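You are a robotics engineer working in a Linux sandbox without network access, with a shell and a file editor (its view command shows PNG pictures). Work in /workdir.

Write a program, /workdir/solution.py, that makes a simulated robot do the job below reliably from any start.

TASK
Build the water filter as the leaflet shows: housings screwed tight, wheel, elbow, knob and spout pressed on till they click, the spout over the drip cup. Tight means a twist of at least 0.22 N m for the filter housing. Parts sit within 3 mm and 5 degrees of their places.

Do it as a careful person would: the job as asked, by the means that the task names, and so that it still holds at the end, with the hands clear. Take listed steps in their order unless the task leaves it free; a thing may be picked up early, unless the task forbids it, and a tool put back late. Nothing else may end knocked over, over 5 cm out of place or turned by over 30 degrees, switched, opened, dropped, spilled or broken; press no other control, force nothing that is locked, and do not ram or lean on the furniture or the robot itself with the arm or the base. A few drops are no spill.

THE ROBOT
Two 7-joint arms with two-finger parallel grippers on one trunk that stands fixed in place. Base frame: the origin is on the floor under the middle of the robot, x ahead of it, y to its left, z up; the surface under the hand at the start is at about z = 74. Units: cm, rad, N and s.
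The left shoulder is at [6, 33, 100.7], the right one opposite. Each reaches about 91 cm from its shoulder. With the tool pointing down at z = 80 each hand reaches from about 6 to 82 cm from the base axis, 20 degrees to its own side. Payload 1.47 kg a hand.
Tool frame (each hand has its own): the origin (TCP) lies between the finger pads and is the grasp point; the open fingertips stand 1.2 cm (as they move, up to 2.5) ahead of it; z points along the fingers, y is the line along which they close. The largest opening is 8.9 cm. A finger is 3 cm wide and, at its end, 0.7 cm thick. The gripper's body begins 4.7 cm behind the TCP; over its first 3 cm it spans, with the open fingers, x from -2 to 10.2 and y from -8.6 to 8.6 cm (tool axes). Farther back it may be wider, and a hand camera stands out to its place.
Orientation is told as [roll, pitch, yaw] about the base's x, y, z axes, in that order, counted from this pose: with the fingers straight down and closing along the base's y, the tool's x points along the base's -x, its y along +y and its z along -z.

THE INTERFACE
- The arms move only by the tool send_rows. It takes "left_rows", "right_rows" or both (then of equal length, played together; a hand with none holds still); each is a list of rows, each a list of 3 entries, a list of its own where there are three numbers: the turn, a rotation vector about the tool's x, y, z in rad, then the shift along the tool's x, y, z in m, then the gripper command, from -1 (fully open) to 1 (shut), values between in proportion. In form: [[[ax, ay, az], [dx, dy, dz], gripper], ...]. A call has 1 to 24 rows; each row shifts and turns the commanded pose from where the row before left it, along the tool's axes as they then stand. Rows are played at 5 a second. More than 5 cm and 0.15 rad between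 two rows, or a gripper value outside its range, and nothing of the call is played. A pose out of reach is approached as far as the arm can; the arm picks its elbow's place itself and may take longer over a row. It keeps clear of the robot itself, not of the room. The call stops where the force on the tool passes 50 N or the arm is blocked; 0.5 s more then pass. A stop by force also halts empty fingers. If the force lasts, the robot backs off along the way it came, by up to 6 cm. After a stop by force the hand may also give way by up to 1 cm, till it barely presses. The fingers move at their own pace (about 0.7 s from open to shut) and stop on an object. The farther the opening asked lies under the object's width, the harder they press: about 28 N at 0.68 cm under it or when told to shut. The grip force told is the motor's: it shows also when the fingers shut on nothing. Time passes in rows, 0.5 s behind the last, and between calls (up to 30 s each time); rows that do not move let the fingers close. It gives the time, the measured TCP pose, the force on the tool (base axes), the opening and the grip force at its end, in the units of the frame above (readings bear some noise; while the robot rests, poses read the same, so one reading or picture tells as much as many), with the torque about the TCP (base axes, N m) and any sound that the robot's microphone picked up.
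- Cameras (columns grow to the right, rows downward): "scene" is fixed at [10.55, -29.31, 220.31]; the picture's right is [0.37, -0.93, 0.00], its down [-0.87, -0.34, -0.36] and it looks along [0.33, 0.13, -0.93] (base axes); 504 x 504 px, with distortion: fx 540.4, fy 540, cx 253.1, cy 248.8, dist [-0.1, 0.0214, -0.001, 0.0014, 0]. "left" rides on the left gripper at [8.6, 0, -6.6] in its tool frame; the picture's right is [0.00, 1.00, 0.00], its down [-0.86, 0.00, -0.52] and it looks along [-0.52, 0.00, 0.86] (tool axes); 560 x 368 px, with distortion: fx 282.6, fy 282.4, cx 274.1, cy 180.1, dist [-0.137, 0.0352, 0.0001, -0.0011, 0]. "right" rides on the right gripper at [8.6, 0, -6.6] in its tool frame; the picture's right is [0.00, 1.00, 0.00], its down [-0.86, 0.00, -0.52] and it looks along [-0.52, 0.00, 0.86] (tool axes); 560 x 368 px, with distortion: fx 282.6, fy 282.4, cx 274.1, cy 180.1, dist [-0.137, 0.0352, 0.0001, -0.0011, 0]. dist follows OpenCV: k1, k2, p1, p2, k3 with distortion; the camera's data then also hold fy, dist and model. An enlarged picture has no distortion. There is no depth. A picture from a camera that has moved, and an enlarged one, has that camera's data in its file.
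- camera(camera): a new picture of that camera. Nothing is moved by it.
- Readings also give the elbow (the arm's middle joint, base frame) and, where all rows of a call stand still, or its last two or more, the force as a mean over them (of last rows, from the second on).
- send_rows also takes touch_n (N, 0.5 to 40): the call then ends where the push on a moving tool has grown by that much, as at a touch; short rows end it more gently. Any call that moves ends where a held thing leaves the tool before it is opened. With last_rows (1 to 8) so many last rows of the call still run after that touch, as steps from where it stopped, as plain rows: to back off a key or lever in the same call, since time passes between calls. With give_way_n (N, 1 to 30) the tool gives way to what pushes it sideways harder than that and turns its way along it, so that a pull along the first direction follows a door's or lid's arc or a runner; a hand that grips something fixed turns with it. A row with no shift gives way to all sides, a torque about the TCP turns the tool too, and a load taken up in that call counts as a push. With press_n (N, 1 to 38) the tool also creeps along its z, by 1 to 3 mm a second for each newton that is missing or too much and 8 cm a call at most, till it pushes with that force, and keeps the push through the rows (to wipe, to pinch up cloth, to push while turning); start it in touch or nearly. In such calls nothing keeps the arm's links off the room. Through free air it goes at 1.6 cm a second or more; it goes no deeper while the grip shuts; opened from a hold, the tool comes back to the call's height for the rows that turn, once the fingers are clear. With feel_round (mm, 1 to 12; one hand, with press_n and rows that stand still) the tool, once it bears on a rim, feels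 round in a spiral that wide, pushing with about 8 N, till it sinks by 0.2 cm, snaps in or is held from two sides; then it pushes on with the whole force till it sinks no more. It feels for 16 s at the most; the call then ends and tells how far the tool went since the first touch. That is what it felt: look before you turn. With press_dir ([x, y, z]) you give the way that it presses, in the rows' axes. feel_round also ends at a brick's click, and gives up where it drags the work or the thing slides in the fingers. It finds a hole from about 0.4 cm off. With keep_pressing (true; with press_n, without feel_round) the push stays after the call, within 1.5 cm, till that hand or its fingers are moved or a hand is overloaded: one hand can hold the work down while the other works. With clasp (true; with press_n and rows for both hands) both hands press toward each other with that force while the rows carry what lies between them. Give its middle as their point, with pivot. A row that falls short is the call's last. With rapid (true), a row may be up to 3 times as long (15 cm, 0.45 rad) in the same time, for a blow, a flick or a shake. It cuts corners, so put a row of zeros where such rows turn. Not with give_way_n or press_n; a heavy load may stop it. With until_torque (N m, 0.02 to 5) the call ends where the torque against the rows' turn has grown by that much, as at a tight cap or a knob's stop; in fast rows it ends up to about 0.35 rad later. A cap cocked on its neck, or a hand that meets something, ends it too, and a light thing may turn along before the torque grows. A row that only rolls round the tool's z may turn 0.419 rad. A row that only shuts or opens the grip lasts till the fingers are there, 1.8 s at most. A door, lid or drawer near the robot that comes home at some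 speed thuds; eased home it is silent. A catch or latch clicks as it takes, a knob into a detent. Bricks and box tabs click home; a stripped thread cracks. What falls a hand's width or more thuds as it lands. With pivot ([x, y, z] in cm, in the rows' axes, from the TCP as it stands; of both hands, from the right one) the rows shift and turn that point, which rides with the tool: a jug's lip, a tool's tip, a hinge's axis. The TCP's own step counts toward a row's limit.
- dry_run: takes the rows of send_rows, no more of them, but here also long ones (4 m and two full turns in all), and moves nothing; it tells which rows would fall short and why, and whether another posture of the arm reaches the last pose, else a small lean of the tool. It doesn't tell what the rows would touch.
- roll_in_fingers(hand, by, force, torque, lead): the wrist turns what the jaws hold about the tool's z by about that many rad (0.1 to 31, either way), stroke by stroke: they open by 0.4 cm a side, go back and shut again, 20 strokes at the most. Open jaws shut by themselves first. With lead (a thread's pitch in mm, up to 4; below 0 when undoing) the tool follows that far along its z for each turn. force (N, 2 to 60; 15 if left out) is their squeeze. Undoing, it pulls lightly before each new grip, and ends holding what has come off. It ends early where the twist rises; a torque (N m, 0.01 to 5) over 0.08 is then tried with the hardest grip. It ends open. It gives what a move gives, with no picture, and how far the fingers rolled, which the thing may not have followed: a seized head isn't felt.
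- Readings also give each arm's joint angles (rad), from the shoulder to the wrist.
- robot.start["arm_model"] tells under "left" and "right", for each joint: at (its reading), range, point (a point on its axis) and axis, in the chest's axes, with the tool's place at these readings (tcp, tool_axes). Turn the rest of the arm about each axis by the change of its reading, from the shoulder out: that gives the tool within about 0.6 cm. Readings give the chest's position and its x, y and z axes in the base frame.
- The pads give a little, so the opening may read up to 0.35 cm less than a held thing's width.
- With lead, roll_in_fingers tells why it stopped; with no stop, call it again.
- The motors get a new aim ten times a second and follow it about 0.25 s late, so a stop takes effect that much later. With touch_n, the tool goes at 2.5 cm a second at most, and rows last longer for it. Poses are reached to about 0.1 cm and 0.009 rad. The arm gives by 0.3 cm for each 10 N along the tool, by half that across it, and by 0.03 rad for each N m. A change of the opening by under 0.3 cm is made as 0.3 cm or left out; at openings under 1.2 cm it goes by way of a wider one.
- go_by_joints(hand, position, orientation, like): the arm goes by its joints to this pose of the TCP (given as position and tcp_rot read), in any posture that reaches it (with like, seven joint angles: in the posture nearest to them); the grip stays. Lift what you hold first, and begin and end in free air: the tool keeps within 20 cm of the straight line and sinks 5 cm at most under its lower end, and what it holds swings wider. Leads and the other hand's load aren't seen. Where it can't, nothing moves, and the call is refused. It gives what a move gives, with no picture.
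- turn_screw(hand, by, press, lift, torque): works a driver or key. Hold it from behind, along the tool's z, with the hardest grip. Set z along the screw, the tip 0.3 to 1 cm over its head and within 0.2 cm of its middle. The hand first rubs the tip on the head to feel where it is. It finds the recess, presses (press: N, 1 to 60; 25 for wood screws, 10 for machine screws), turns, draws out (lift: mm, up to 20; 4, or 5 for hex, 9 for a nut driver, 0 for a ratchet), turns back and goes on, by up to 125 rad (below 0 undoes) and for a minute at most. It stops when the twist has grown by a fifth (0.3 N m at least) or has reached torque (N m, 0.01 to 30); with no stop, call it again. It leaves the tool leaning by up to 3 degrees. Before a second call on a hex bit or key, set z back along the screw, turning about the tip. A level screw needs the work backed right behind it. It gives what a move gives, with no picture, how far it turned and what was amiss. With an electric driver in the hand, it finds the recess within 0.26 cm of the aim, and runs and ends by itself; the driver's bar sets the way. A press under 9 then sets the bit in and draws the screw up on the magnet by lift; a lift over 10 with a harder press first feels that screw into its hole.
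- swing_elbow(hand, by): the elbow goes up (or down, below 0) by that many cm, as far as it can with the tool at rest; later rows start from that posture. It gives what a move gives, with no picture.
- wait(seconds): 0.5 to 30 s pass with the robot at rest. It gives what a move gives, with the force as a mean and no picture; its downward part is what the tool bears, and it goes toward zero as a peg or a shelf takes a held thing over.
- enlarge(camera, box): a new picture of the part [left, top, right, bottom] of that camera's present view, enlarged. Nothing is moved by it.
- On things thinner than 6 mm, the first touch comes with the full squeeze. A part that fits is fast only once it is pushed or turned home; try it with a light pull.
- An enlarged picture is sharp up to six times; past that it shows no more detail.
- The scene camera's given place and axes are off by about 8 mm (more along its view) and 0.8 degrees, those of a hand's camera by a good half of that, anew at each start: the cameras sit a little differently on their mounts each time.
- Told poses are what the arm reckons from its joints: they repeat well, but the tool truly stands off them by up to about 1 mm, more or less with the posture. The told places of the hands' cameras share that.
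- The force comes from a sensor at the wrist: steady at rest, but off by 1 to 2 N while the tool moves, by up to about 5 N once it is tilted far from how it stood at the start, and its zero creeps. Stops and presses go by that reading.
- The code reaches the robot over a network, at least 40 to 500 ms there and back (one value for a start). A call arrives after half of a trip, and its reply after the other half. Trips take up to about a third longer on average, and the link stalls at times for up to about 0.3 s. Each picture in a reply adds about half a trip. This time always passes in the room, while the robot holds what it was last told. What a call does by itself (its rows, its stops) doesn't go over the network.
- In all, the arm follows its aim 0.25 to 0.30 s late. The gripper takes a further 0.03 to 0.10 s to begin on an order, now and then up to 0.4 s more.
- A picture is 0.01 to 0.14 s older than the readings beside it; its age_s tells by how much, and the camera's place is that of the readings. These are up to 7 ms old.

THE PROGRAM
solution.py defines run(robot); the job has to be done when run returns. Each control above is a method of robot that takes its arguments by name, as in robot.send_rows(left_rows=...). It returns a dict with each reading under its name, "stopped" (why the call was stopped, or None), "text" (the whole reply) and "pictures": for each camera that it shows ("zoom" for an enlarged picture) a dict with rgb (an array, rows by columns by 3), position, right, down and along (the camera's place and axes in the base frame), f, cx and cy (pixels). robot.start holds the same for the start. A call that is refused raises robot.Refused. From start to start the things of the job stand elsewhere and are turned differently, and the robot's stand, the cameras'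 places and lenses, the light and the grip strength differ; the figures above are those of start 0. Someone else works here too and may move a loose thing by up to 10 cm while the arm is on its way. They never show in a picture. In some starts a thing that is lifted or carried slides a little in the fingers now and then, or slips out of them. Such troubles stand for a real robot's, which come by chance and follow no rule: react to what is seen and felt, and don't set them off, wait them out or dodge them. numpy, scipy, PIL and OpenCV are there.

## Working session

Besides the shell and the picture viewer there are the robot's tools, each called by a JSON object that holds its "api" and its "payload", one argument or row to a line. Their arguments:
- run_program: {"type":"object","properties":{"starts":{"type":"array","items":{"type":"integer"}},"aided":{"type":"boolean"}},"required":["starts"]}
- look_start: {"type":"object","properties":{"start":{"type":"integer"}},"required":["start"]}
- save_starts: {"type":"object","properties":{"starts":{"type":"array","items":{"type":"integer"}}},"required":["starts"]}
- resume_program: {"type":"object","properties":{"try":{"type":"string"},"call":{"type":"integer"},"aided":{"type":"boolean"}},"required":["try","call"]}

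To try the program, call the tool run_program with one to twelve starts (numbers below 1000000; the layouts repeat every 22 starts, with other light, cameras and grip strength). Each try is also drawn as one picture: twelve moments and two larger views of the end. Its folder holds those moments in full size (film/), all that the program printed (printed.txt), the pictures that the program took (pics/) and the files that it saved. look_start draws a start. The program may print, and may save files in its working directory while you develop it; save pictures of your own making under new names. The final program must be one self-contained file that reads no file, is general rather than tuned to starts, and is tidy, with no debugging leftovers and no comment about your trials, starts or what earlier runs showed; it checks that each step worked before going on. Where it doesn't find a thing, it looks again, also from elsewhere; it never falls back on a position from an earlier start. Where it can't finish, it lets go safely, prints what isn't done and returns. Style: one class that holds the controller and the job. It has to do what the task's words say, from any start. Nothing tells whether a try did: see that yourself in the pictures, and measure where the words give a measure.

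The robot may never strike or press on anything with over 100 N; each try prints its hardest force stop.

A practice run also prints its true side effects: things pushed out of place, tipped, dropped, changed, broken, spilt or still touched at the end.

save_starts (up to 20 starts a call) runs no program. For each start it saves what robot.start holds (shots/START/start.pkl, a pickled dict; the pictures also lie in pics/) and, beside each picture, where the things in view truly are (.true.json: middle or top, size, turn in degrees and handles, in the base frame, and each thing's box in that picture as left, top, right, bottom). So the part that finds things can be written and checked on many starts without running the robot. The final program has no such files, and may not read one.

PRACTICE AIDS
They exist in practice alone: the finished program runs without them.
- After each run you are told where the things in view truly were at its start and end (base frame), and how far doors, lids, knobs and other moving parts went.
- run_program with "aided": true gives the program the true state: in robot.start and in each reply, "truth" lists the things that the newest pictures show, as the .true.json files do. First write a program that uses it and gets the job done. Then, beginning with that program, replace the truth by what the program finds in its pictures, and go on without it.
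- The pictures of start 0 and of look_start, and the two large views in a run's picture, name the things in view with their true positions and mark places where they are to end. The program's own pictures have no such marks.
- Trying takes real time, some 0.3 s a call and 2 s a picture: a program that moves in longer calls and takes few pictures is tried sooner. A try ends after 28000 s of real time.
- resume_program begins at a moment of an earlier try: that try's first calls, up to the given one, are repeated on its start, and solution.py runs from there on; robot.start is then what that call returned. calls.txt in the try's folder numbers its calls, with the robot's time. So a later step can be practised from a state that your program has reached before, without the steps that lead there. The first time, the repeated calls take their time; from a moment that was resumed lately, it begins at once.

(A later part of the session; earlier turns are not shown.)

{"api": "run_program", "payload": {
  "starts": [45,47,51,56,57,58,59,60],
  "aided": true
}}

```text
start 45: the program ran to its end; ended at 1443 s after 584 calls; force stops 0; side effects: none; picture: runs/036_start45/film.png
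truly, at the start (base frame, cm): water filter base middle [61.4, -8.5, 76.4], turned -90.0 degrees; sealing ring middle [56.0, 32.5, 75.4], turned 88.0 degrees; sediment cartridge middle [43.9, 10.4, 77.5], turned 54.0 degrees; cartridge cap middle [46.4, -50.7, 75.1], turned 31.0 degrees; sealing ring middle [55.8, 25.0, 75.4], turned 88.0 degrees; carbon cartridge middle [42.2, -4.8, 77.5], turned 167.0 degrees; cartridge cap middle [38.0, -17.4, 75.1], turned -134.0 degrees; sealing ring middle [55.6, 17.5, 75.4], turned 88.0 degrees; mineral cartridge middle [74.8, 11.0, 77.5], turned -68.0 degrees; cartridge cap middle [46.8, -27.4, 75.1], turned 96.0 degrees; top bar middle [76.3, -4.5, 75.4], turned -89.0 degrees; spout collar middle [74.2, -20.6, 75.0], turned 111.0 degrees; drip cup middle [46.7, -15.2, 75.1], turned -94.0 degrees; drip grid middle [55.9, -42.0, 75.3], turned 74.0 degrees; filter housing middle [46.3, 34.6, 76.7], turned 89.0 degrees; filter housing middle [84.4, 23.4, 76.7], turned 92.0 degrees
truly, at the end (base frame, cm): water filter base middle [61.3, -8.4, 76.4], turned -90.0 degrees; sealing ring middle [65.3, 2.4, 77.0], turned -46.0 degrees; sediment cartridge middle [65.4, 2.4, 80.3], turned -50.0 degrees; cartridge cap middle [65.6, -14.3, 84.1], turned 46.0 degrees; sealing ring middle [65.4, -5.9, 77.0], turned 60.0 degrees; carbon cartridge middle [65.5, -5.9, 80.3], turned -103.0 degrees; sealing ring middle [65.4, -14.2, 77.0], turned -90.0 degrees; mineral cartridge middle [65.5, -14.2, 80.3], turned -53.0 degrees; cartridge cap middle [65.5, 2.4, 84.1], turned -39.0 degrees; top bar middle [65.5, -6.0, 88.1], turned 90.0 degrees; spout collar middle [66.8, -22.0, 77.8], turned -113.0 degrees; drip cup middle [56.5, -22.0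, 75.9], turned 26.0 degrees; drip grid middle [56.4, -22.0, 76.5], turned -151.0 degrees; filter housing middle [65.4, 2.4, 82.7], turned 78.0 degrees; filter housing middle [65.4, -14.2, 82.7], turned 145.0 degrees; filter housing middle [65.4, -5.9, 82.7], turned -161.0 degrees
The water filter is built.

start 47: the program ran to its end; ended at 1253 s after 588 calls; force stops 0; side effects: none; picture: runs/036_start47/film.png
truly, at the start (base frame, cm): water filter base middle [61.4, -3.5, 76.4], turned -90.0 degrees; sealing ring middle [54.4, 35.5, 75.4], turned 90.0 degrees; sediment cartridge middle [83.6, 21.8, 77.5], turned -102.0 degrees; cartridge cap middle [47.3, -4.4, 75.1], turned 124.0 degrees; sealing ring middle [54.4, 28.0, 75.4], turned 90.0 degrees; carbon cartridge middle [37.7, 8.1, 77.5], turned 68.0 degrees; cartridge cap middle [53.1, -26.7, 75.1], turned -171.0 degrees; sealing ring middle [54.4, 20.5, 75.4], turned 90.0 degrees; mineral cartridge middle [61.6, 27.9, 77.5], turned 55.0 degrees; cartridge cap middle [37.9, -29.4, 75.1], turned 109.0 degrees; top bar middle [74.6, -8.7, 75.4], turned -98.0 degrees; spout collar middle [47.6, -16.8, 75.0], turned -6.0 degrees; drip cup middle [38.7, -10.9, 75.1], turned 10.0 degrees; drip grid middle [45.7, -43.0, 75.3], turned -75.0 degrees; filter housing middle [72.0, 28.3, 76.7], turned -57.0 degrees; filter housing middle [43.2, 31.3, 76.7], turned -135.0 degrees
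truly, at the end (base frame, cm): water filter base middle [61.3, -3.5, 76.4], turned -90.0 degrees; sealing ring middle [65.5, 7.4, 77.0], turned -45.0 degrees; sealing ring middle [65.5, -1.0, 77.0], turned -33.0 degrees; sealing ring middle [65.4, -9.3, 77.0], turned 90.0 degrees; mineral cartridge middle [65.4, -9.2, 80.3], turned 100.0 degrees; cartridge cap middle [65.4, -9.2, 84.1], turned 122.0 degrees; top bar middle [65.5, -0.9, 88.1], turned 90.0 degrees; spout collar middle [66.8, -17.1, 77.8], turned 89.0 degrees; drip cup middle [56.3, -17.1, 75.9], turned 10.0 degrees; drip grid middle [56.4, -17.1, 76.5], turned -150.0 degrees; filter housing middle [65.4, -9.3, 82.7], turned 174.0 degrees; filter housing middle [65.4, -1.0, 82.7], turned -157.0 degrees; filter housing middle [65.5, 7.3, 82.7], turned -131.0 degrees; month wheel middle [65.5, -0.9, 89.6], turned 73.0 degrees; inlet elbow middle [66.2, 12.7, 78.9], turned -90.0 degrees; filter spout middle [61.9, -17.1, 84.0], turned -90.0 degrees
The water filter is built.

start 51: the program ran to its end; ended at 1313 s after 619 calls; force stops 0; side effects: none; picture: runs/036_start51/film.png
truly, at the start (base frame, cm): water filter base middle [62.1, -5.0, 76.4], turned -92.0 degrees; sealing ring middle [51.4, 39.5, 75.4], turned 89.0 degrees; sediment cartridge middle [91.3, 37.0, 77.5], turned 66.0 degrees; cartridge cap middle [60.0, -27.7, 75.1], turned 77.0 degrees; sealing ring middle [51.2, 32.0, 75.4], turned 89.0 degrees; carbon cartridge middle [76.3, 29.3, 77.5], turned 89.0 degrees; cartridge cap middle [48.0, -45.2, 75.1], turned 84.0 degrees; sealing ring middle [51.1, 24.5, 75.4], turned 89.0 degrees; mineral cartridge middle [69.2, 33.6, 77.5], turned -155.0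 degrees; cartridge cap middle [63.1, -44.2, 75.1], turned -47.0 degrees; top bar middle [74.9, -4.8, 75.4], turned -89.0 degrees; spout collar middle [46.5, -13.6, 75.0], turned -136.0 degrees; drip cup middle [55.6, -35.8, 75.1], turned 84.0 degrees; drip grid middle [39.5, -36.4, 75.3], turned 8.0 degrees; filter housing middle [86.3, 26.1, 76.7], turned -141.0 degrees; filter housing middle [39.9, 8.2, 76.7], turned -134.0 degrees
truly, at the end (base frame, cm): water filter base middle [62.0, -5.0, 76.4], turned -92.0 degrees; sealing ring middle [66.2, -2.6, 77.0], turned 51.0 degrees; sediment cartridge middle [66.5, 5.8, 80.3], turned -25.0 degrees; cartridge cap middle [66.5, 5.8, 84.1], turned -75.0 degrees; sealing ring middle [66.0, -10.9, 77.0], turned 62.0 degrees; carbon cartridge middle [66.2, -2.6, 80.3], turned -112.0 degrees; cartridge cap middle [66.0, -10.9, 84.1], turned -98.0 degrees; sealing ring middle [66.5, 5.7, 77.0], turned -79.0 degrees; mineral cartridge middle [66.0, -10.9, 80.3], turned -84.0 degrees; cartridge cap middle [66.2, -2.6, 84.1], turned -48.0 degrees; top bar middle [66.3, -2.6, 88.1], turned -92.0 degrees; spout collar middle [67.1, -18.6, 77.8], turned 29.0 degrees; drip cup middle [56.7, -18.4, 75.9], turned -128.0 degrees; drip grid middle [56.7, -18.4, 76.5], turned 66.0 degrees; filter housing middle [66.0, -10.9, 82.7], turned -143.0 degrees; filter housing middle [66.2, -2.6, 82.7], turned 80.0 degrees
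The water filter is built.

start 56: the program ran to its end; ended at 1578 s after 712 calls; force stops 0; side effects: none; picture: runs/036_start56/film.png
truly, at the start (base frame, cm): water filter base middle [52.1, -0.1, 76.4], turned 180.0 degrees; sealing ring middle [57.8, 36.0, 75.4], turned 98.0 degrees; sediment cartridge middle [69.1, 26.5, 77.5], turned 81.0 degrees; cartridge cap middle [44.7, -34.3, 75.1], turned -156.0 degrees; sealing ring middle [58.9, 28.5, 75.4], turned 98.0 degrees; carbon cartridge middle [39.0, 16.1, 77.5], turned -72.0 degrees; cartridge cap middle [50.0, -15.4, 75.1], turned -107.0 degrees; sealing ring middle [60.0, 21.1, 75.4], turned 98.0 degrees; mineral cartridge middle [37.0, 38.3, 77.5], turned 70.0 degrees; cartridge cap middle [79.8, -43.1, 75.1], turned -150.0 degrees; top bar middle [73.5, -1.8, 75.4], turned -87.0 degrees; spout collar middle [54.9, -37.0, 75.0], turned 59.0 degrees; drip cup middle [45.5, -24.4, 75.1], turned 169.0 degrees; drip grid middle [69.8, -17.9, 75.3], turned 20.0 degrees; filter housing middle [77.5, 28.6, 76.7], turned 83.0 degrees; filter housing middle [50.8, 12.7, 76.7], turned -1.0 degrees
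truly, at the end (base frame, cm): water filter base middle [52.0, 0.1, 76.4], turned 180.0 degrees; sealing ring middle [46.2, -4.1, 77.0], turned -119.0 degrees; sediment cartridge middle [62.8, -4.0, 80.3], turned -128.0 degrees; sealing ring middle [54.5, -4.1, 77.0], turned -157.0 degrees; sealing ring middle [62.8, -4.1, 77.0], turned -156.0 degrees; mineral cartridge middle [46.2, -4.0, 80.3], turned -21.0 degrees; cartridge cap middle [46.2, -4.0, 84.1], turned -72.0 degrees; top bar middle [54.5, -4.1, 88.1], turned 0.0 degrees; spout collar middle [38.4, -5.3, 77.8], turned -180.0 degrees; drip cup middle [38.5, 5.1, 75.9], turned 33.0 degrees; drip grid middle [38.5, 5.0, 76.5], turned -131.0 degrees; filter housing middle [54.5, -4.0, 82.7], turned 74.0 degrees; filter housing middle [62.8, -4.1, 82.7], turned 91.0 degrees; filter housing middle [46.2, -4.0, 82.7], turned -142.0 degrees; month wheel middle [54.5, -4.1, 89.6], turned 141.0 degrees; inlet elbow middle [68.3, -4.8, 78.9], turned -177.0 degrees
The water filter is built.

start 57: the program ran to its end; ended at 1228 s after 566 calls; force stops 0; side effects: none; picture: runs/036_start57/film.png
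truly, at the start (base frame, cm): water filter base middle [61.4, -3.5, 76.4], turned -90.0 degrees; sealing ring middle [57.6, 39.8, 75.4], turned 103.0 degrees; sediment cartridge middle [48.7, 36.4, 77.5], turned -159.0 degrees; cartridge cap middle [54.6, -28.1, 75.1], turned -179.0 degrees; sealing ring middle [59.3, 32.5, 75.4], turned 103.0 degrees; carbon cartridge middle [38.2, 30.2, 77.5], turned 177.0 degrees; cartridge cap middle [42.0, -17.5, 75.1], turned -60.0 degrees; sealing ring middle [61.0, 25.2, 75.4], turned 103.0 degrees; mineral cartridge middle [43.4, 7.2, 77.5], turned -68.0 degrees; cartridge cap middle [62.5, -36.5, 75.1], turned 165.0 degrees; top bar middle [73.8, 4.0, 75.4], turned -94.0 degrees; spout collar middle [44.3, -4.2, 75.0], turned -82.0 degrees; drip cup middle [40.6, -28.1, 75.1], turned 14.0 degrees; drip grid middle [46.2, -39.1, 75.3], turned 72.0 degrees; filter housing middle [40.1, 18.2, 76.7], turned -23.0 degrees; filter housing middle [70.1, 22.4, 76.7], turned -85.0 degrees
truly, at the end (base frame, cm): water filter base middle [61.4, -3.4, 76.4], turned -90.0 degrees; sealing ring middle [65.4, -9.2, 77.0], turned -1.0 degrees; sediment cartridge middle [65.6, 7.4, 80.3], turned 65.0 degrees; sealing ring middle [65.6, -0.9, 77.0], turned -78.0 degrees; carbon cartridge middle [65.6, -0.9, 80.3], turned 132.0 degrees; cartridge cap middle [65.6, 7.5, 84.1], turned -166.0 degrees; sealing ring middle [65.6, 7.4, 77.0], turned -59.0 degrees; top bar middle [65.5, -0.8, 88.1], turned 90.0 degrees; spout collar middle [66.9, -17.0, 77.8], turned 22.0 degrees; drip cup middle [56.6, -17.0, 75.9], turned 105.0 degrees; drip grid middle [56.5, -17.0, 76.5], turned 27.0 degrees; filter housing middle [65.5, -0.9, 82.7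], turned -141.0 degrees; filter housing middle [65.5, 7.4, 82.7], turned 84.0 degrees; filter housing middle [65.5, -9.2, 82.7], turned 154.0 degrees; month wheel middle [65.5, -0.8, 89.6], turned -31.0 degrees; inlet elbow middle [66.3, 12.8, 78.9], turned -90.0 degrees
The water filter is built.

start 58: the program ran to its end; ended at 1322 s after 610 calls; force stops 0; side effects: none; picture: runs/036_start58/film.png
truly, at the start (base frame, cm): water filter base middle [61.4, -3.5, 76.4], turned -90.0 degrees; sealing ring middle [59.7, 34.2, 75.4], turned 66.0 degrees; sediment cartridge middle [37.3, -4.3, 77.5], turned -156.0 degrees; cartridge cap middle [62.3, -32.3, 75.1], turned -73.0 degrees; sealing ring middle [56.7, 27.4, 75.4], turned 66.0 degrees; carbon cartridge middle [76.6, 34.3, 77.5], turned -30.0 degrees; cartridge cap middle [78.9, -33.8, 75.1], turned -167.0 degrees; sealing ring middle [53.7, 20.5, 75.4], turned 66.0 degrees; mineral cartridge middle [68.6, 25.0, 77.5], turned 127.0 degrees; cartridge cap middle [54.9, -41.6, 75.1], turned -16.0 degrees; top bar middle [73.4, -5.5, 75.4], turned -92.0 degrees; spout collar middle [55.6, -26.4, 75.0], turned 78.0 degrees; drip cup middle [47.6, -36.0, 75.1], turned -88.0 degrees; drip grid middle [47.5, -25.1, 75.3], turned -123.0 degrees; filter housing middle [87.9, 28.5, 76.7], turned 29.0 degrees; filter housing middle [40.6, 19.1, 76.7], turned 28.0 degrees
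truly, at the end (base frame, cm): water filter base middle [61.2, -3.4, 76.4], turned -90.0 degrees; sealing ring middle [65.3, -0.9, 77.0], turned -68.0 degrees; sediment cartridge middle [65.4, 7.4, 80.3], turned 119.0 degrees; sealing ring middle [65.4, 7.4, 77.0], turned -68.0 degrees; carbon cartridge middle [65.4, -1.0, 80.3], turned -91.0 degrees; sealing ring middle [65.3, -9.2, 77.0], turned 85.0 degrees; mineral cartridge middle [65.4, -9.3, 80.3], turned 157.0 degrees; top bar middle [65.4, -1.0, 88.1], turned 90.0 degrees; spout collar middle [66.7, -17.0, 77.8], turned 136.0 degrees; drip cup middle [56.4, -17.0, 75.9], turned 62.0 degrees; drip grid middle [56.5, -17.0, 76.5], turned 177.0 degrees; filter housing middle [65.4, -9.2, 82.7], turned 158.0 degrees; filter housing middle [65.3, -0.9, 82.7], turned 111.0 degrees; filter housing middle [65.3, 7.4, 82.7], turned 114.0 degrees; month wheel middle [65.4, -1.0, 89.6], turned 106.0 degrees; inlet elbow middle [66.1, 12.8, 78.9], turned -89.0 degrees
The water filter is built.

start 59: the program ran to its end; ended at 1236 s after 593 calls; force stops 0; side effects: none; picture: runs/036_start59/film.png
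truly, at the start (base frame, cm): water filter base middle [61.4, -3.5, 76.4], turned -90.0 degrees; sealing ring middle [54.2, 38.8, 75.4], turned 103.0 degrees; sediment cartridge middle [44.2, 5.3, 77.5], turned 49.0 degrees; cartridge cap middle [38.1, -19.2, 75.1], turned -24.0 degrees; sealing ring middle [55.9, 31.5, 75.4], turned 103.0 degrees; carbon cartridge middle [86.7, 23.0, 77.5], turned -82.0 degrees; cartridge cap middle [45.6, -18.4, 75.1], turned -92.0 degrees; sealing ring middle [57.5, 24.2, 75.4], turned 103.0 degrees; mineral cartridge middle [64.7, 22.2, 77.5], turned -31.0 degrees; cartridge cap middle [52.1, -39.8, 75.1], turned -124.0 degrees; top bar middle [74.0, -12.4, 75.4], turned -82.0 degrees; spout collar middle [84.1, -36.5, 75.0], turned 162.0 degrees; drip cup middle [39.4, -38.9, 75.1], turned -46.0 degrees; drip grid middle [63.5, -33.9, 75.3], turned 126.0 degrees; filter housing middle [73.9, 14.8, 76.7], turned -84.0 degrees; filter housing middle [86.8, 33.4, 76.7], turned 32.0 degrees
truly, at the end (base frame, cm): water filter base middle [61.3, -3.4, 76.4], turned -90.0 degrees; sealing ring middle [65.5, -0.9, 77.0], turned -48.0 degrees; sediment cartridge middle [65.5, 7.3, 80.3], turned -40.0 degrees; sealing ring middle [65.4, 7.4, 77.0], turned -74.0 degrees; carbon cartridge middle [65.4, -0.9, 80.3], turned -126.0 degrees; cartridge cap middle [65.5, 7.4, 84.1], turned 177.0 degrees; sealing ring middle [65.4, -9.2, 77.0], turned 109.0 degrees; mineral cartridge middle [65.5, -9.2, 80.3], turned 30.0 degrees; top bar middle [65.5, -0.9, 88.1], turned -90.0 degrees; spout collar middle [66.9, -17.1, 77.8], turned -138.0 degrees; drip cup middle [56.5, -17.0, 75.9], turned 89.0 degrees; drip grid middle [56.5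, -17.0, 76.5], turned 80.0 degrees; filter housing middle [65.4, -0.9, 82.7], turned -139.0 degrees; filter housing middle [65.5, 7.4, 82.7], turned 77.0 degrees; filter housing middle [65.4, -9.2, 82.7], turned -170.0 degrees; month wheel middle [65.5, -0.9, 89.6], turned 7.0 degrees
The water filter is built.

start 60: the program ran to its end; ended at 1718 s after 762 calls; force stops 0; side effects: none; picture: runs/036_start60/film.png
truly, at the start (base frame, cm): water filter base middle [61.4, -3.5, 76.4], turned -90.0 degrees; sealing ring middle [55.9, 35.8, 75.4], turned 96.0 degrees; sediment cartridge middle [46.7, 25.7, 77.5], turned -172.0 degrees; cartridge cap middle [45.6, -21.6, 75.1], turned 37.0 degrees; sealing ring middle [56.7, 28.4, 75.4], turned 96.0 degrees; carbon cartridge middle [44.3, 7.4, 77.5], turned -143.0 degrees; cartridge cap middle [62.5, -37.4, 75.1], turned 173.0 degrees; sealing ring middle [57.5, 20.9, 75.4], turned 96.0 degrees; mineral cartridge middle [66.7, 24.2, 77.5], turned -71.0 degrees; cartridge cap middle [81.2, -36.7, 75.1], turned -125.0 degrees; top bar middle [73.4, -10.5, 75.4], turned -93.0 degrees; spout collar middle [88.0, -28.2, 75.0], turned -15.0 degrees; drip cup middle [54.9, -38.0, 75.1], turned -3.0 degrees; drip grid middle [45.6, -47.0, 75.3], turned 8.0 degrees; filter housing middle [68.3, 33.6, 76.7], turned -3.0 degrees; filter housing middle [82.4, 29.9, 76.7], turned 101.0 degrees
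truly, at the end (base frame, cm): water filter base middle [60.8, -3.4, 76.4], turned -91.0 degrees; sealing ring middle [64.8, -9.3, 77.0], turned 36.0 degrees; sediment cartridge middle [65.1, 7.3, 80.3], turned 67.0 degrees; sealing ring middle [65.1, 7.3, 77.0], turned -68.0 degrees; carbon cartridge middle [65.0, -1.0, 80.3], turned 125.0 degrees; cartridge cap middle [65.0, -0.9, 84.1], turned 82.0 degrees; sealing ring middle [65.0, -0.9, 77.0], turned -27.0 degrees; mineral cartridge middle [64.8, -9.3, 80.3], turned -13.0 degrees; cartridge cap middle [64.8, -9.2, 84.1], turned 24.0 degrees; top bar middle [65.0, -1.0, 88.1], turned -91.0 degrees; spout collar middle [66.1, -17.1, 77.8], turned 59.0 degrees; drip cup middle [55.6, -17.0, 75.9], turned 41.0 degrees; drip grid middle [55.6, -17.0, 76.5], turned 97.0 degrees; filter housing middle [65.1, 7.3, 82.7], turned 79.0 degrees; filter housing middle [64.8, -9.3, 82.7], turned 148.0 degrees; filter housing middle [65.0, -1.0, 82.7], turned 73.0 degrees
The water filter is built.
```

```bash
cd /workdir; for n in 45 47 51 56 57 58 59 60; do echo == $n; grep -e FAILURE -e ENOUGH -e Error -e real -e PLUCK -e PARK -e leant -e 'heard: [^s]' runs/036_start$n/out.txt | cut -c1-200; grep -e ROUTE runs/036_start$n/out.txt | tail -n +3;  grep -c 'by rows 0' runs/036_start$n/out.txt; grep -e TRUEYAW runs/036_start$n/out.txt | awk '{d=$4-$6; d=(d+540)%360-180; e=$4-$8; e=(e+540)%360-180; printf "%s t-m %.1f (t-b %d) | ", substr($2,1,1), d, e} END{print ""}'; done
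```

```text
== 45
    PARK 2.1 8
    real 798 s, cpu 74 s, sim 1443 s
0

== 47
    FAILURE the carbon cartridge did not come up
    PARK 0.5 10
    real 759 s, cpu 73 s, sim 1253 s
    ROUTE right 2278
0

== 51
    FAILURE the fingers did not close on the sealing ring
    PARK 6.6 9
    real 775 s, cpu 72 s, sim 1313 s
0

== 56
    FAILURE the left arm was stopped on its way
    FAILURE the left arm was stopped on its way
    PARK 5.8 10
    FAILURE the base is not where it should be
    FAILURE the filter housing is not where it should be
    FAILURE the elbow cannot be brought to its place
    real 990 s, cpu 112 s, sim 1578 s
0

== 57
    PARK 18.2 9
    real 723 s, cpu 79 s, sim 1228 s
0

== 58
    FAILURE the carbon cartridge did not come up
    real 836 s, cpu 95 s, sim 1322 s
0

== 59
    PLUCK sealing ring 7.4
    FAILURE the sealing ring did not come up
    PARK 1.0 10
    real 746 s, cpu 86 s, sim 1236 s
2

== 60
    FAILURE the base is not where it should be
    PLUCK sealing ring 7.4
    FAILURE the sealing ring did not come up
    PLUCK sealing ring 8.2
    FAILURE the sealing ring did not come up
    PARK 15.7 11
    real 933 s, cpu 107 s, sim 1718 s
0
```

```bash
cd /workdir; grep -c TRUE runs/036_start56/out.txt; grep -e 'PLACED elbow' -e 'PLACED spout' runs/036_*/out.txt | cut -c10-110; cat dev/b.sh; grep -n -B12 -A3 FAILURE runs/036_start56/out.txt | grep -v -e ' pic ' | cut -c1-230 | head -70
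```

```text
23
start45/out.txt:    PLACED elbow [-2.39  0.54 14.09] tilt 0.2 yaw 0.2 0.5
start45/out.txt:    PLACED elbow [-16.23   0.63   3.03] tilt 0.2 yaw -2.1 0.65
start45/out.txt:    PLACED spout collar [13.64  2.    2.94] tilt 1.7 yaw -135.0 0.7
start45/out.txt:    PLACED spout [13.61  1.88  2.59] tilt 0.6 yaw 0.8 0.74
start47/out.txt:    PLACED elbow [-2.5   0.63 14.23] tilt 0.2 yaw 3.7 0.54
start47/out.txt:    PLACED elbow [-16.2    0.61   3.  ] tilt 0.1 yaw -1.2 0.72
start47/out.txt:    PLACED spout collar [13.54  2.05  3.02] tilt 1.0 yaw -30.0 0.76
start47/out.txt:    PLACED spout [13.55  1.85  2.7 ] tilt 0.8 yaw -0.2 0.69
start51/out.txt:    PLACED elbow [-2.51  0.61 14.16] tilt 0.2 yaw 1.6 0.69
start51/out.txt:    PLACED elbow [-16.21   0.62   3.04] tilt 0.1 yaw -1.5 0.67
start51/out.txt:    PLACED spout collar [13.39  1.98  3.04] tilt 0.7 yaw -30.0 0.78
start51/out.txt:    PLACED spout [13.61  1.88  2.47] tilt 0.5 yaw 1.5 0.73
start56/out.txt:    PLACED elbow [-2.37  0.62 14.16] tilt 0.6 yaw -122.0 0.79
start56/out.txt:    PLACED elbow [-16.21   0.65   3.04] tilt 0.4 yaw 0.7 0.61
start56/out.txt:    PLACED spout collar [13.58  2.02  2.79] tilt 0.6 yaw 60.0 0.75
start56/out.txt:    PLACED spout [13.52  1.99  2.96] tilt 0.2 yaw -0.2 0.75
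start57/out.txt:    PLACED elbow [-2.49  0.5  14.18] tilt 0.2 yaw 3.2 0.56
start57/out.txt:    PLACED elbow [-16.23   0.64   3.02] tilt 0.3 yaw -1.9 0.7
start57/out.txt:    PLACED spout collar [13.7   2.06  2.9 ] tilt 1.7 yaw -165.0 0.79
start57/out.txt:    PLACED spout [13.58  1.88  2.49] tilt 0.5 yaw 1.0 0.81
start58/out.txt:    PLACED elbow [-2.57  0.6  14.27] tilt 0.4 yaw -0.5 0.5
start58/out.txt:    PLACED elbow [-16.23   0.63   3.02] tilt 0.5 yaw -1.0 0.72
start58/out.txt:    PLACED spout collar [13.66  1.98  2.91] tilt 0.4 yaw -135.0 0.74
start58/out.txt:    PLACED spout [13.62  2.06  2.74] tilt 0.4 yaw -0.4 0.62
start59/out.txt:    PLACED elbow [-2.43  0.55 14.12] tilt 0.0 yaw -2.2 0.5
start59/out.txt:    PLACED elbow [-16.24   0.62   3.03] tilt 0.3 yaw -2.5 0.69
start59/out.txt:    PLACED spout collar [13.56  2.04  2.97] tilt 1.6 yaw -30.0 0.79
start59/out.txt:    PLACED spout [13.62  1.75  2.27] tilt 1.2 yaw 0.3 0.75
start60/out.txt:    PLACED elbow [-2.5   0.62 14.19] tilt 0.4 yaw 4.1 0.63
start60/out.txt:    PLACED elbow [-16.24   0.62   3.03] tilt 0.3 yaw -2.5 0.7
start60/out.txt:    PLACED spout collar [13.62  2.01  2.76] tilt 0.8 yaw 15.0 0.85
start60/out.txt:    PLACED spout [13.5   1.83  2.48] tilt 0.9 yaw 1.1 0.77
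grep -e PLACED -e TRUE -e FALLEN -e ENOUGH -e LACKING -e SEATS -e ROUTE -e PLUCK -e TAKE -e FAIL -e STAGE -e PARK -e height -e REFUSED -e Error -e real -e heard -e 'left the tool' /workdir/runs/$1*/out.txt | sed "s|.workdir.ck.*||" | sed 's/  */ /g;s/\[ /[/g' | cut -c1-${2:-200}
205-    TAKE sealing ring left cost 0.1 lean 0 w 0.98 [57.77 35.89 75.2 ]
206-106 send l  p [54.54 -4.64 90.12] F [0.5 0.  0.2] M [ 0.    0.06 -0.03] g 3.34 0.0 
207-    route left 91
208-107 go_b l  p [56.16 37.5  84.76] F [0.4 0.  0.2] M [-0.02  0.06 -0.03] g 3.34 0.0 
210-    refit sealing ring [-0.1   0.14  0.  ] 0.86
211-109 send l {'touch_n': 12} p [56.06 37.64 81.31] F [ 0.2 -0.3  0.4] M [ 0.05  0.02 -0.03] g 3.34 0.0 
212-110 send l {'touch_n': 6} p [56.1  37.59 77.76] F [ 0.3 -0.1  0. ] M [ 0.01  0.04 -0.02] g 3.34 0.1 
213-111 send l  p [56.11 37.59 77.76] F [ 0.3 -0.1 -0.2] M [ 0.01  0.05 -0.03] g 0.99 28.3 
214-112 send l {'touch_n': 15} p [56.1  37.58 84.79] F [ 0.3 -0.5  0. ] M [ 0.08  0.05 -0.02] g 0.99 27.7 
215-    route left 76
216-113 go_b l  p [57.3  29.92 84.62] F [-0.3  0.1 -1.3] M [-0.04 -0.04 -0.04] g 0.0 22.5 stopped (left hand): the held thing left the tool
217:    FAILURE the left arm was stopped on its way
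218-114 send l  p [57.27 29.77 84.62] F [ 0.1 -0.2  0.1] M [ 0.02  0.03 -0.04] g 1.79 0.0 
219-115 send l {'touch_n': 15} p [57.29 29.86 91.69] F [ 0.2 -0.5  0.4] M [ 0.06  0.03 -0.03] g 1.79 0.1 
220-    route left 29
--
364-182 send l  p [62.86 -4.16 90.66] F [ 0.3 -0.2  0. ] M [ 0.02  0.03 -0.03] g 5.97 0.1 
365-    route left 109
366-183 go_b l  p [53.97  5.3  92.41] F [ 0.1 -0.4 -0.2] M [ 0.06  0.01 -0.02] g 5.97 0.0 
367-184 go_b l  p [39.03 16.14 87.83] F [ 0.3 -0.3  0.6] M [ 0.02  0.05 -0.04] g 5.97 0.0 
369-    refit carbon cartridge [-0.08  0.01  0.  ] 0.86
370-186 send l {'touch_n': 12} p [38.97 16.16 84.33] F [ 0.1 -0.4  0.3] M [ 0.05  0.02 -0.02] g 5.97 0.0 
371-187 send l {'touch_n': 6} p [38.93 16.18 80.84] F [ 0.  -0.3 -0.1] M [ 0.03  0.   -0.03] g 5.97 0.2 
372-188 send l  p [38.92 16.18 80.84] F [ 0.  -0.3  0.1] M [ 0.05  0.   -0.03] g 3.53 27.9 
373-189 send l {'touch_n': 15} p [38.91 16.12 87.91] F [ 0.  -0.3 -0.6] M [ 0.04 -0.01 -0.03] g 3.53 28.5 
374-    route left 85
375-190 go_b l  p [42.12 13.26 88.96] F [ 1.1 -0.9  1.1] M [ 0.07  0.11 -0.04] g 0.0 22.7 stopped (left hand): the held thing left the tool
376:    FAILURE the left arm was stopped on its way
377-191 send l  p [41.97 13.34 88.96] F [ 0.1 -0.3  0.1] M [ 0.04  0.02 -0.03] g 4.37 0.1 
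378-192 send l {'touch_n': 15} p [41.91 13.38 95.95] F [0.1 0.1 0. ] M [-0.02  0.02 -0.03] g 4.37 0.0 
379-    route left 30
--
707-348 go_b l  p [74.78 24.96 84.59] F [0.4 0.4 0.5] M [-0.08  0.05 -0.02] g 7.9 0.0 
709-    refit filter housing [ 0.03 -0.16  0.  ] 0.72
710-350 send l {'touch_n': 12} p [75.85 24.58 81.22] F [ 0.2 -0.2  0.4] M [ 0.    0.02 -0.03] g 7.9 0.1 
711-351 send l {'touch_n': 6} p [76.74 24.46 77.81] F [ 0.2 -0.1  0.7] M [-0.03  0.03 -0.02] g 7.9 0.0 
712-352 send l  p [76.72 24.46 77.79] F [ 0.  -0.3  0.2] M [ 0.02  0.   -0.03] g 5.4 28.1 
713-353 send l {'touch_n': 15} p [76.72 24.44 84.8 ] F [-0.3  0.1 -0.6] M [-0.06 -0.04 -0.07] g 5.21 28.3 
714-    route left 103
715-354 go_b l  p [ 53.57  -4.07 103.78] F [-0.3  0.  -0.4] M [-0.02 -0.01 -0.07] g 5.21 27.6 
716-355 go_b l  p [53.64 -4.07 97.68] F [-0.5 -0.1 -0.4] M [-0.02 -0.02 -0.05] g 5.21 27.0 
718-    refit base [0.02 0.04 0.  ] 0.32
719:    FAILURE the base is not where it should be
720-357 send l {'touch_n': 15} p [ 53.63  -4.06 101.72] F [-0.6  0.1 -0.5] M [-0.01 -0.04 -0.08] g 5.21 27.2 
721-    route left 119
722-358 go_b l  p [47.31 -1.72 96.07] F [-0.5 -0.1 -0.5] M [ 0.02 -0.06 -0.03] g 5.21 27.5 
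--
774-    refit drip cup [-0.12  0.01  0.  ] 0.75
775-    refit drip grid [ 0.27 -0.19  0.  ] 0.78
776-    refit spout collar [-0.03 -0.61  0.  ] 0.72
777-    TAKE filter housing left cost 3.5 lean 47 w 5.5 [77.85 33.83 78.35]
778-385 send l  p [ 30.92  35.53 101.64] F [0.  0.  0.1] M [-0.03  0.01 -0.05] g 7.87 0.1 
779-    route right 89
780-386 go_b r  p [ 30.97 -35.51 101.76] F [ 0.7 -0.2 -0.2] M [0.01 0.1  0.01] g 7.87 0.0 
781-    route left 139
782-387 go_b l  p [ 54.8   36.23 102.26] F [ 0.4 -0.3  0.2] M [ 0.04  0.05 -0.02] g 7.87 0.0 
783-388 go_b l  p [74.78 24.37 85.54] F [0.2 0.2 0.6] M [-0.07 -0.02 -0.04] g 7.87 0.0 
785-    refit filter housing [0.04 0.05 0.  ] 0.16
786:    FAILURE the filter housing is not where it should be
787-390 send l {'touch_n': 15} p [72.87 24.57 92.26] F [ 0.6 -0.1  0.2] M [-0.01  0.03  0.02] g 7.87 0.1 
788-    route left 40
789-391 go_b l  p [73.61 25.1  93.06] F [-0.1 -0.3  0.1] M [ 0.02 -0.04 -0.04] g 7.87 0.1 
--
1058-531 send l  p [ 30.97  35.55 101.63] F [ 0.  -0.4  0. ] M [ 0.   -0.01 -0.03] g 5.66 0.0 
1059-    route right 136
1060-532 go_b r  p [46.05  2.43 97.9 ] F [ 0.1  0.7 -0.6] M [-0.15  0.07  0.06] g 5.66 0.0 
1061-533 go_b r  p [ 31.06 -35.41 101.66] F [ 0.9 -0.1 -0.9] M [-0.01  0.12  0.03] g 5.66 0.1 
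1062-    route left 84
1063-534 go_b l  p [47.52  9.11 83.51] F [ 0.1 -0.2 -0.2] M [-0.02  0.   -0.04] g 5.66 0.0 
1065-    refit elbow [0.17 0.01 0.  ] 0.65
```

```bash
cd /workdir; ls runs/036_start56/pics | grep -c zoom; ls runs/036_start56/pics | grep zoom | head -4; cat runs/03[56]_*/out.txt | grep 'refit base' | awk '{print int($NF*20)/20}' | sort -n | uniq -c | tr '\n' ' '; echo; grep -n -B14 -A2 'FAILURE the base' runs/036_start60/out.txt | grep -v ' pic ' | cut -c1-200; grep -e 'refit base' runs/036_start60/out.txt | awk '{gsub(/[\[\]]/," "); if (($3>0.15||$3<-0.15||$4>0.15||$4<-0.15)) print NR, $0}'; grep -n -B7 'FAILURE the elbow' runs/036_start56/out.txt | cut -c1-200;  grep -e 'TAKE elbow' runs/036_start56/out.txt
```

```text
18
623_zoom.json
623_zoom.png
626_zoom.json
626_zoom.png
      1 0.3       1 0.35       3 0.5       4 0.55      40 0.6     105 0.65     148 0.7     289 0.75     271 0.8     173 0.85      36 0.9 
313-167 go_b r  p [ 53.16 -26.77 103.44] F [ 0.5 -0.6  0.3] M [ 0.07  0.07 -0.01] g 4.05 0.1 
314-168 go_b r  p [68.17 -8.9  87.82] F [ 0.5 -0.6  0.5] M [ 0.09  0.08 -0.01] g 4.05 0.0 
316-    refit sealing ring [-0.22 -0.15  0.  ] 0.9
317-170 send r  p [68.17 -8.93 87.83] F [ 0.6 -0.5  0.4] M [0.09 0.1  0.  ] g 0.0 20.0 
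318-171 send r {'touch_n': 8} p [67.84 -9.07 82.33] F [ 0.1 -0.5  0.2] M [0.08 0.03 0.  ] g 0.0 19.7 
319-172 send r {'touch_n': 2} p [67.97 -9.03 80.79] F [ 0.  -0.8  1.3] M [0.07 0.05 0.  ] g 0.0 19.8 stopped in row 13 (right hand): TOUCH
320-173 send r {'press_n': 3} p [68.81 -8.65 80.44] F [ 0.4 -0.6  0.3] M [0.09 0.06 0.  ] g 0.0 19.7 
321-174 send r {'touch_n': 5} p [68.92 -8.66 79.49] F [ 0.9 -0.7  0.6] M [0.13 0.02 0.01] g 0.0 19.8 stopped in row 6 (right hand): TOUCH
322-    height of ring [ 0.99  0.39 -1.34]
323-175 send r {'touch_n': 8} p [68.87 -8.67 79.52] F [ 0.2 -0.9  0.1] M [0.14 0.03 0.01] g 0.0 19.0 stopped in row 1 (right hand): TOUCH
324-176 send r  p [68.92 -8.66 79.55] F [ 3.7 -0.2  0.2] M [ 0.1  -0.01  0.  ] g 5.07 0.0 
326-    refit base [-0.02 -0.07  0.  ] 0.39
327:    FAILURE the base is not where it should be
328-178 send r {'touch_n': 15} p [68.86 -8.67 86.51] F [ 0.3 -0.7  0.1] M [0.1  0.05 0.  ] g 5.04 0.0 
329-    route right 31
14     refit base  -0.61 -0.18  0.    0.83
47     refit base  -0.18 -0.13  0.    0.77
1063-534 go_b l  p [47.52  9.11 83.51] F [ 0.1 -0.2 -0.2] M [-0.02  0.   -0.04] g 5.66 0.0 
1064-535 pic 129 left
1065-    refit elbow [0.17 0.01 0.  ] 0.65
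1066-536 send l {'touch_n': 12} p [47.73  9.29 80.13] F [-0.2 -0.4  0.2] M [ 0.01 -0.04 -0.03] g 5.66 0.1 
1067-537 send l {'touch_n': 6} p [47.84  9.21 76.62] F [ 0.2 -0.5 -0.1] M [ 0.02  0.   -0.04] g 5.66 0.1 
1068-538 send l  p [47.81  9.22 76.59] F [ 0.2 -0.4  0.2] M [ 0.01  0.   -0.03] g 3.27 28.3 
1069-539 send l {'touch_n': 15} p [47.76  9.21 83.64] F [-0.2 -0.3  0.1] M [-0.01 -0.05 -0.04] g 3.27 28.5 
1070:    FAILURE the elbow cannot be brought to its place
    TAKE elbow right cost 5.0 lean 15 w 3.3 [ 79.22 -37.36  74.89]
    TAKE elbow left cost 9.0 lean 0 w 3.3 [50.22  8.42 74.89]
    TAKE elbow left cost 9.0 lean 0 w 3.3 [50.2   8.47 74.89]
    TAKE elbow right cost 8.5 lean 1 w 3.3 [54.36 -4.11 88.16]
```

```bash
cd /workdir; for n in 47 58 51 59 60; do echo == $n; grep -B9 -e 'did not come up' -e 'did not close' runs/036_start$n/out.txt | grep -v -e ' pic ' -e route -e go_b | sed 's/ M \[[^]]*\]//; s/^ *//' | cut -c1-190; done
```

```text
== 47
refit carbon cartridge [ 0.1 -0.1  0. ] 0.9
144 send l {'touch_n': 12} p [37.56  7.98 84.27] F [0.2 0.5 0.3] g 6.03 0.0 
145 send l {'touch_n': 6} p [37.65  8.07 80.8 ] F [0.2 0.3 0.2] g 6.03 0.1 
146 send l  p [37.65  8.06 80.83] F [0.  0.3 0.5] g 3.57 28.2 
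147 send l {'touch_n': 15} p [37.71  8.06 84.3 ] F [-0.2  1.   0. ] g 0.0 22.4 stopped in row 3 (left hand): the held thing left the tool
FAILURE the carbon cartridge did not come up
== 58
158 send l  p [65.49  7.43 90.69] F [-0.5 -0.2  0.3] g 5.98 0.0 
refit carbon cartridge [ 0.   -0.08  0.  ] 0.84
161 send l {'touch_n': 12} p [76.61 34.25 84.27] F [-0.4 -0.2  0.1] g 5.98 0.1 
162 send l {'touch_n': 6} p [76.55 34.19 80.95] F [-0.2  0.   0.3] g 5.98 0.0 
163 send l  p [76.55 34.19 80.94] F [0.  0.  0.3] g 3.47 27.9 
164 send l {'touch_n': 15} p [76.62 34.22 87.89] F [-0.4 -0.5  0.2] g 0.0 20.4 stopped in row 5 (left hand): the held thing left the tool
FAILURE the carbon cartridge did not come up
== 51
refit sealing ring [ 0.08 -0.08  0.  ] 0.89
146 send r {'touch_n': 12} p [51.03 10.09 80.16] F [-0.3 -0.4 -0.4] g 3.4 0.0 
147 send r {'touch_n': 6} p [51.07  9.94 76.46] F [-0.2 -0.1 -0.1] g 3.4 0.0 
148 send r  p [51.07  9.93 76.45] F [ 0.  -0.4 -0.1] g 0.0 21.0 
FAILURE the fingers did not close on the sealing ring
== 59
106 send l  p [64.38 11.   89.54] F [0.5 0.2 0.6] g 7.95 0.0 
refit sealing ring [ 0.01 -0.05  0.  ] 0.71
109 send l {'touch_n': 12} p [65.49  7.24 82.99] F [0.4 0.2 0.3] g 7.95 0.1 
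110 send l {'touch_n': 6} p [65.5   7.23 79.39] F [ 0.  -0.1  0.3] g 7.95 0.0 
111 send l  p [65.47  7.24 79.43] F [-0.5  0.2  0.4] g 5.47 28.0 
112 send l {'touch_n': 15} p [65.5   7.22 82.3 ] F [0.1 0.1 0. ] g 0.0 21.8 stopped in row 3 (left hand): the held thing left the tool
FAILURE the sealing ring did not come up
== 60
refit sealing ring [-0.58 -0.09  0.  ] 0.92
199 send r {'touch_n': 12} p [64.71 -9.49 82.94] F [-0.3 -0.7  0.3] g 8.04 0.1 
200 send r {'touch_n': 6} p [64.74 -9.47 79.37] F [ 0.  -0.8  0.7] g 8.04 0.0 
201 send r  p [64.7  -9.44 79.36] F [-0.5 -0.5  0.9] g 5.47 26.7 
202 send r {'touch_n': 15} p [64.76 -9.56 82.19] F [ 0.3 -0.5  0.3] g 0.0 17.1 stopped in row 3 (right hand): the held thing left the tool
FAILURE the sealing ring did not come up
--
238 send l  p [64.4  -9.16 90.17] F [0.8 0.6 0.6] g 7.88 0.0 
refit sealing ring [-0.    0.15  0.  ] 0.55
241 send l {'touch_n': 12} p [64.94 -9.53 82.73] F [0.3 0.8 0.2] g 7.88 0.1 
242 send l {'touch_n': 6} p [64.95 -9.53 79.31] F [0.8 0.5 0.5] g 7.88 0.2 
243 send l  p [64.96 -9.52 79.32] F [0.8 0.9 0.5] g 5.53 26.3 
244 send l {'touch_n': 15} p [64.94 -9.56 86.39] F [ 0.5  0.5 -0.1] g 2.56 26.3 
FAILURE the sealing ring did not come up
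```

```bash
cd /workdir; for n in 59 60; do echo == $n; awk '/TAKE sealing/{f=1} /TAKE sediment/{exit} f{print}' runs/036_start$n/out.txt | grep -e PLACED -e TRUE -e FALLEN -e LACKING -e PLUCK -e TAKE -e FAIL -e 'height' -e ' off ' -e SEATED -e CHECKP | sed 's/^ *//; s/  */ /g' | cut -c1-150; done
```

```text
== 59
TAKE sealing ring left cost 0.1 lean 0 w 0.98 [55.86 31.34 75.2 ]
off [-0.01 -0.16 -3.12]
off [ 0.07 0.06 -0.59]
height [-0.04 0.06 0.02]
PLACED sealing ring [-10.83 0.65 3.54] tilt 11.6 yaw 0.5 0.89
TRUE [-10.8 0.55 3.8 ] z [2.9 4.8] tilt 12 yaw 13.0
height of ring [ 0.53 0.38 -1.26]
PLACED sealing ring [-10.7 0.55 3.36] tilt 16.3 yaw -121.0 0.93
TRUE [-10.8 0.55 3.8 ] z [2.9 4.7] tilt 14 yaw 18.0
height of ring [-0.39 -0.44 -1.16]
PLACED sealing ring [-10.84 0.62 3.32] tilt 4.7 yaw -0.2 0.79
TRUE [-10.8 0.55 3.8 ] z [2.7 4.8] tilt 12 yaw 16.0
PLUCK sealing ring 7.4
TAKE sealing ring left cost 7.4 lean 0 w 5.6 [65.46 7.3 77.32]
FAILURE the sealing ring did not come up
FALLEN sealing ring [65.45 7.27 77.09] tilt 7.0 0.65 flat False reach 14
TRUE ([54.2, 38.8, 75.4], 0) ([65.5, 7.3, 77.0], 0) ([57.5, 24.2, 75.4], 0)
FALLEN sealing ring [65.38 7.21 77.03] tilt 1.0 0.53 flat False reach 3
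TRUE ([54.2, 38.8, 75.4], 0) ([65.5, 7.3, 77.0], 0) ([57.5, 24.2, 75.4], 0)
SEATED sealing ring
CHECKPOINT sealing ring call 125 t 240.4 /workdir/ck/59_6_88_31_-35_102_240.gz
TAKE sealing ring left cost 0.1 lean 0 w 0.98 [54.21 38.62 75.2 ]
off [-0.03 -0.17 -3.18]
off [ 0.06 -0. -0.64]
height [-0.01 0.04 0.12]
PLACED sealing ring [-2.54 0.63 2.69] tilt 1.4 yaw -0.0 0.64
TRUE [-2.5 0.55 3. ] z [2.8 3.3] tilt 0 yaw 42.0
SEATED sealing ring
CHECKPOINT sealing ring call 145 t 272.1 /workdir/ck/64_-4_90_31_-35_102_272.gz
TAKE sealing ring left cost 0.1 lean 0 w 0.98 [57.45 24.05 75.2 ]
off [ 0.04 0.07 -2.96]
off [-0.04 -0.04 -0.64]
height [-0.05 -0.05 0.01]
PLACED sealing ring [5.73 0.52 2.83] tilt 7.0 yaw 119.4 0.5
TRUE [5.8 0.45 3. ] z [2.8 3.3] tilt 0 yaw 199.0
SEATED sealing ring
CHECKPOINT sealing ring call 164 t 301.7 /workdir/ck/65_-9_90_31_-35_102_302.gz
== 60
TAKE sealing ring left cost 0.1 lean 0 w 0.98 [56.65 28.31 75.2 ]
off [-0. -0.04 -3.16]
off [ 0.07 0.15 -0.5 ]
height [ 0.06 -0. 0.05]
PLACED sealing ring [-10.78 0.58 2.81] tilt 3.0 yaw 0.0 0.55
TRUE [-10.8 0.55 3. ] z [2.8 3.3] tilt 0 yaw 23.0
SEATED sealing ring
CHECKPOINT sealing ring call 86 t 175.0 /workdir/ck/64_4_90_31_-36_102_175.gz
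TAKE sealing ring left cost 0.1 lean 0 w 0.98 [57.44 20.93 75.2 ]
off [ 0.05 -0.05 -3.07]
off [-0.03 -0.06 -0.62]
height [-0. -0.07 -0.07]
PLACED sealing ring [-2.56 0.61 3.48] tilt 14.0 yaw 118.8 0.76
TRUE [-2.5 0.55 3.7 ] z [2.6 4.9] tilt 14 yaw 66.0
height of ring [-0.06 0.72 -1.04]
PLACED sealing ring [-2.6 0.67 2.82] tilt 6.8 yaw 59.5 0.56
TRUE [-2.6 0.55 3. ] z [2.8 3.3] tilt 0 yaw 65.0
SEATED sealing ring
CHECKPOINT sealing ring call 118 t 235.7 /workdir/ck/65_-1_90_31_-36_102_236.gz
TAKE sealing ring left cost 0.1 lean 0 w 0.98 [55.9 35.52 75.2 ]
off [ 0.07 -0.04 -2.96]
off [-0.03 0.06 -0.65]
height [ 0.09 0. -0. ]
PLACED sealing ring [5.78 0.61 3.56] tilt 16.7 yaw -178.7 0.91
TRUE [5.8 0.65 3.9 ] z [2.7 5.2] tilt 15 yaw 171.0
height of ring [-0.87 -0.16 -0.86]
PLACED sealing ring [5.83 0.61 3.65] tilt 13.2 yaw -177.9 0.94
TRUE [5.8 0.55 3.9 ] z [2.8 5. ] tilt 13 yaw 172.0
height of ring [-0.64 -0.71 -1.96]
PLACED sealing ring [5.87 0.71 3.42] tilt 10.6 yaw 0.4 0.74
TRUE [5.8 0.55 3.9 ] z [2.8 5. ] tilt 14 yaw 165.0
height of ring [ 0.99 0.39 -1.34]
FAILURE the base is not where it should be
PLUCK sealing ring 7.4
TAKE sealing ring right cost 7.4 lean 0 w 5.6 [65.28 -9.4 77.06]
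FAILURE the sealing ring did not come up
FALLEN sealing ring [ 65.35 -10.13 77.89] tilt 24.0 0.9 flat False reach 14
TRUE ([65.5, -10.1, 78.2], 24) ([65.3, 7.1, 77.0], 0) ([65.1, -1.0, 77.0], 0)
FALLEN sealing ring [ 65.39 -10.03 78.09] tilt 23.0 0.91 flat False reach 3
TRUE ([65.5, -10.1, 78.2], 24) ([65.3, 7.1, 77.0], 0) ([65.1, -1.0, 77.0], 0)
height of ring [-1.2 1.1 -1.84]
PLACED sealing ring [6.19 0.82 3.16] tilt 13.7 yaw 59.2 0.53
TRUE [6.62 1.27 4.2 ] z [2.4 5.9] tilt 24 yaw 166.0
PLUCK sealing ring 8.2
TAKE sealing ring left cost 8.2 lean 8 w 5.5 [65.1 -9.76 77.16]
FAILURE the sealing ring did not come up
FALLEN sealing ring [65.49 -9.5 78. ] tilt 25.0 0.87 flat False reach 14
TRUE ([65.5, -9.6, 78.2], 25) ([65.3, 7.1, 77.0], 0) ([65.1, -1.0, 77.0], 0)
FALLEN sealing ring [65.44 -9.5 78.16] tilt 24.0 0.92 flat False reach 3
TRUE ([65.5, -9.6, 78.2], 25) ([65.3, 7.1, 77.0], 0) ([65.1, -1.0, 77.0], 0)
height of ring [-1.33 0.3 -1.95]
PLACED sealing ring [5.73 0.37 3.72] tilt 17.8 yaw -1.2 0.92
TRUE [5.74 0.15 4.1 ] z [2.4 5.8] tilt 23 yaw 126.0
height of ring [ 1.28 -0.18 -1.45]
PLACED sealing ring [5.82 0.59 3.59] tilt 12.0 yaw -118.0 0.94
TRUE [5.83 0.45 3.9 ] z [3. 4.7] tilt 12 yaw 122.0
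height of ring [ 0.43 -0.79 -1.81]
PLACED sealing ring [5.78 0.57 2.66] tilt 1.6 yaw -0.0 0.84
TRUE [5.83 0.55 3. ] z [2.8 3.3] tilt 0 yaw 127.0
SEATED sealing ring
CHECKPOINT sealing ring call 307 t 605.0 /workdir/ck/31_35_102_64_-13_90_605.gz
```

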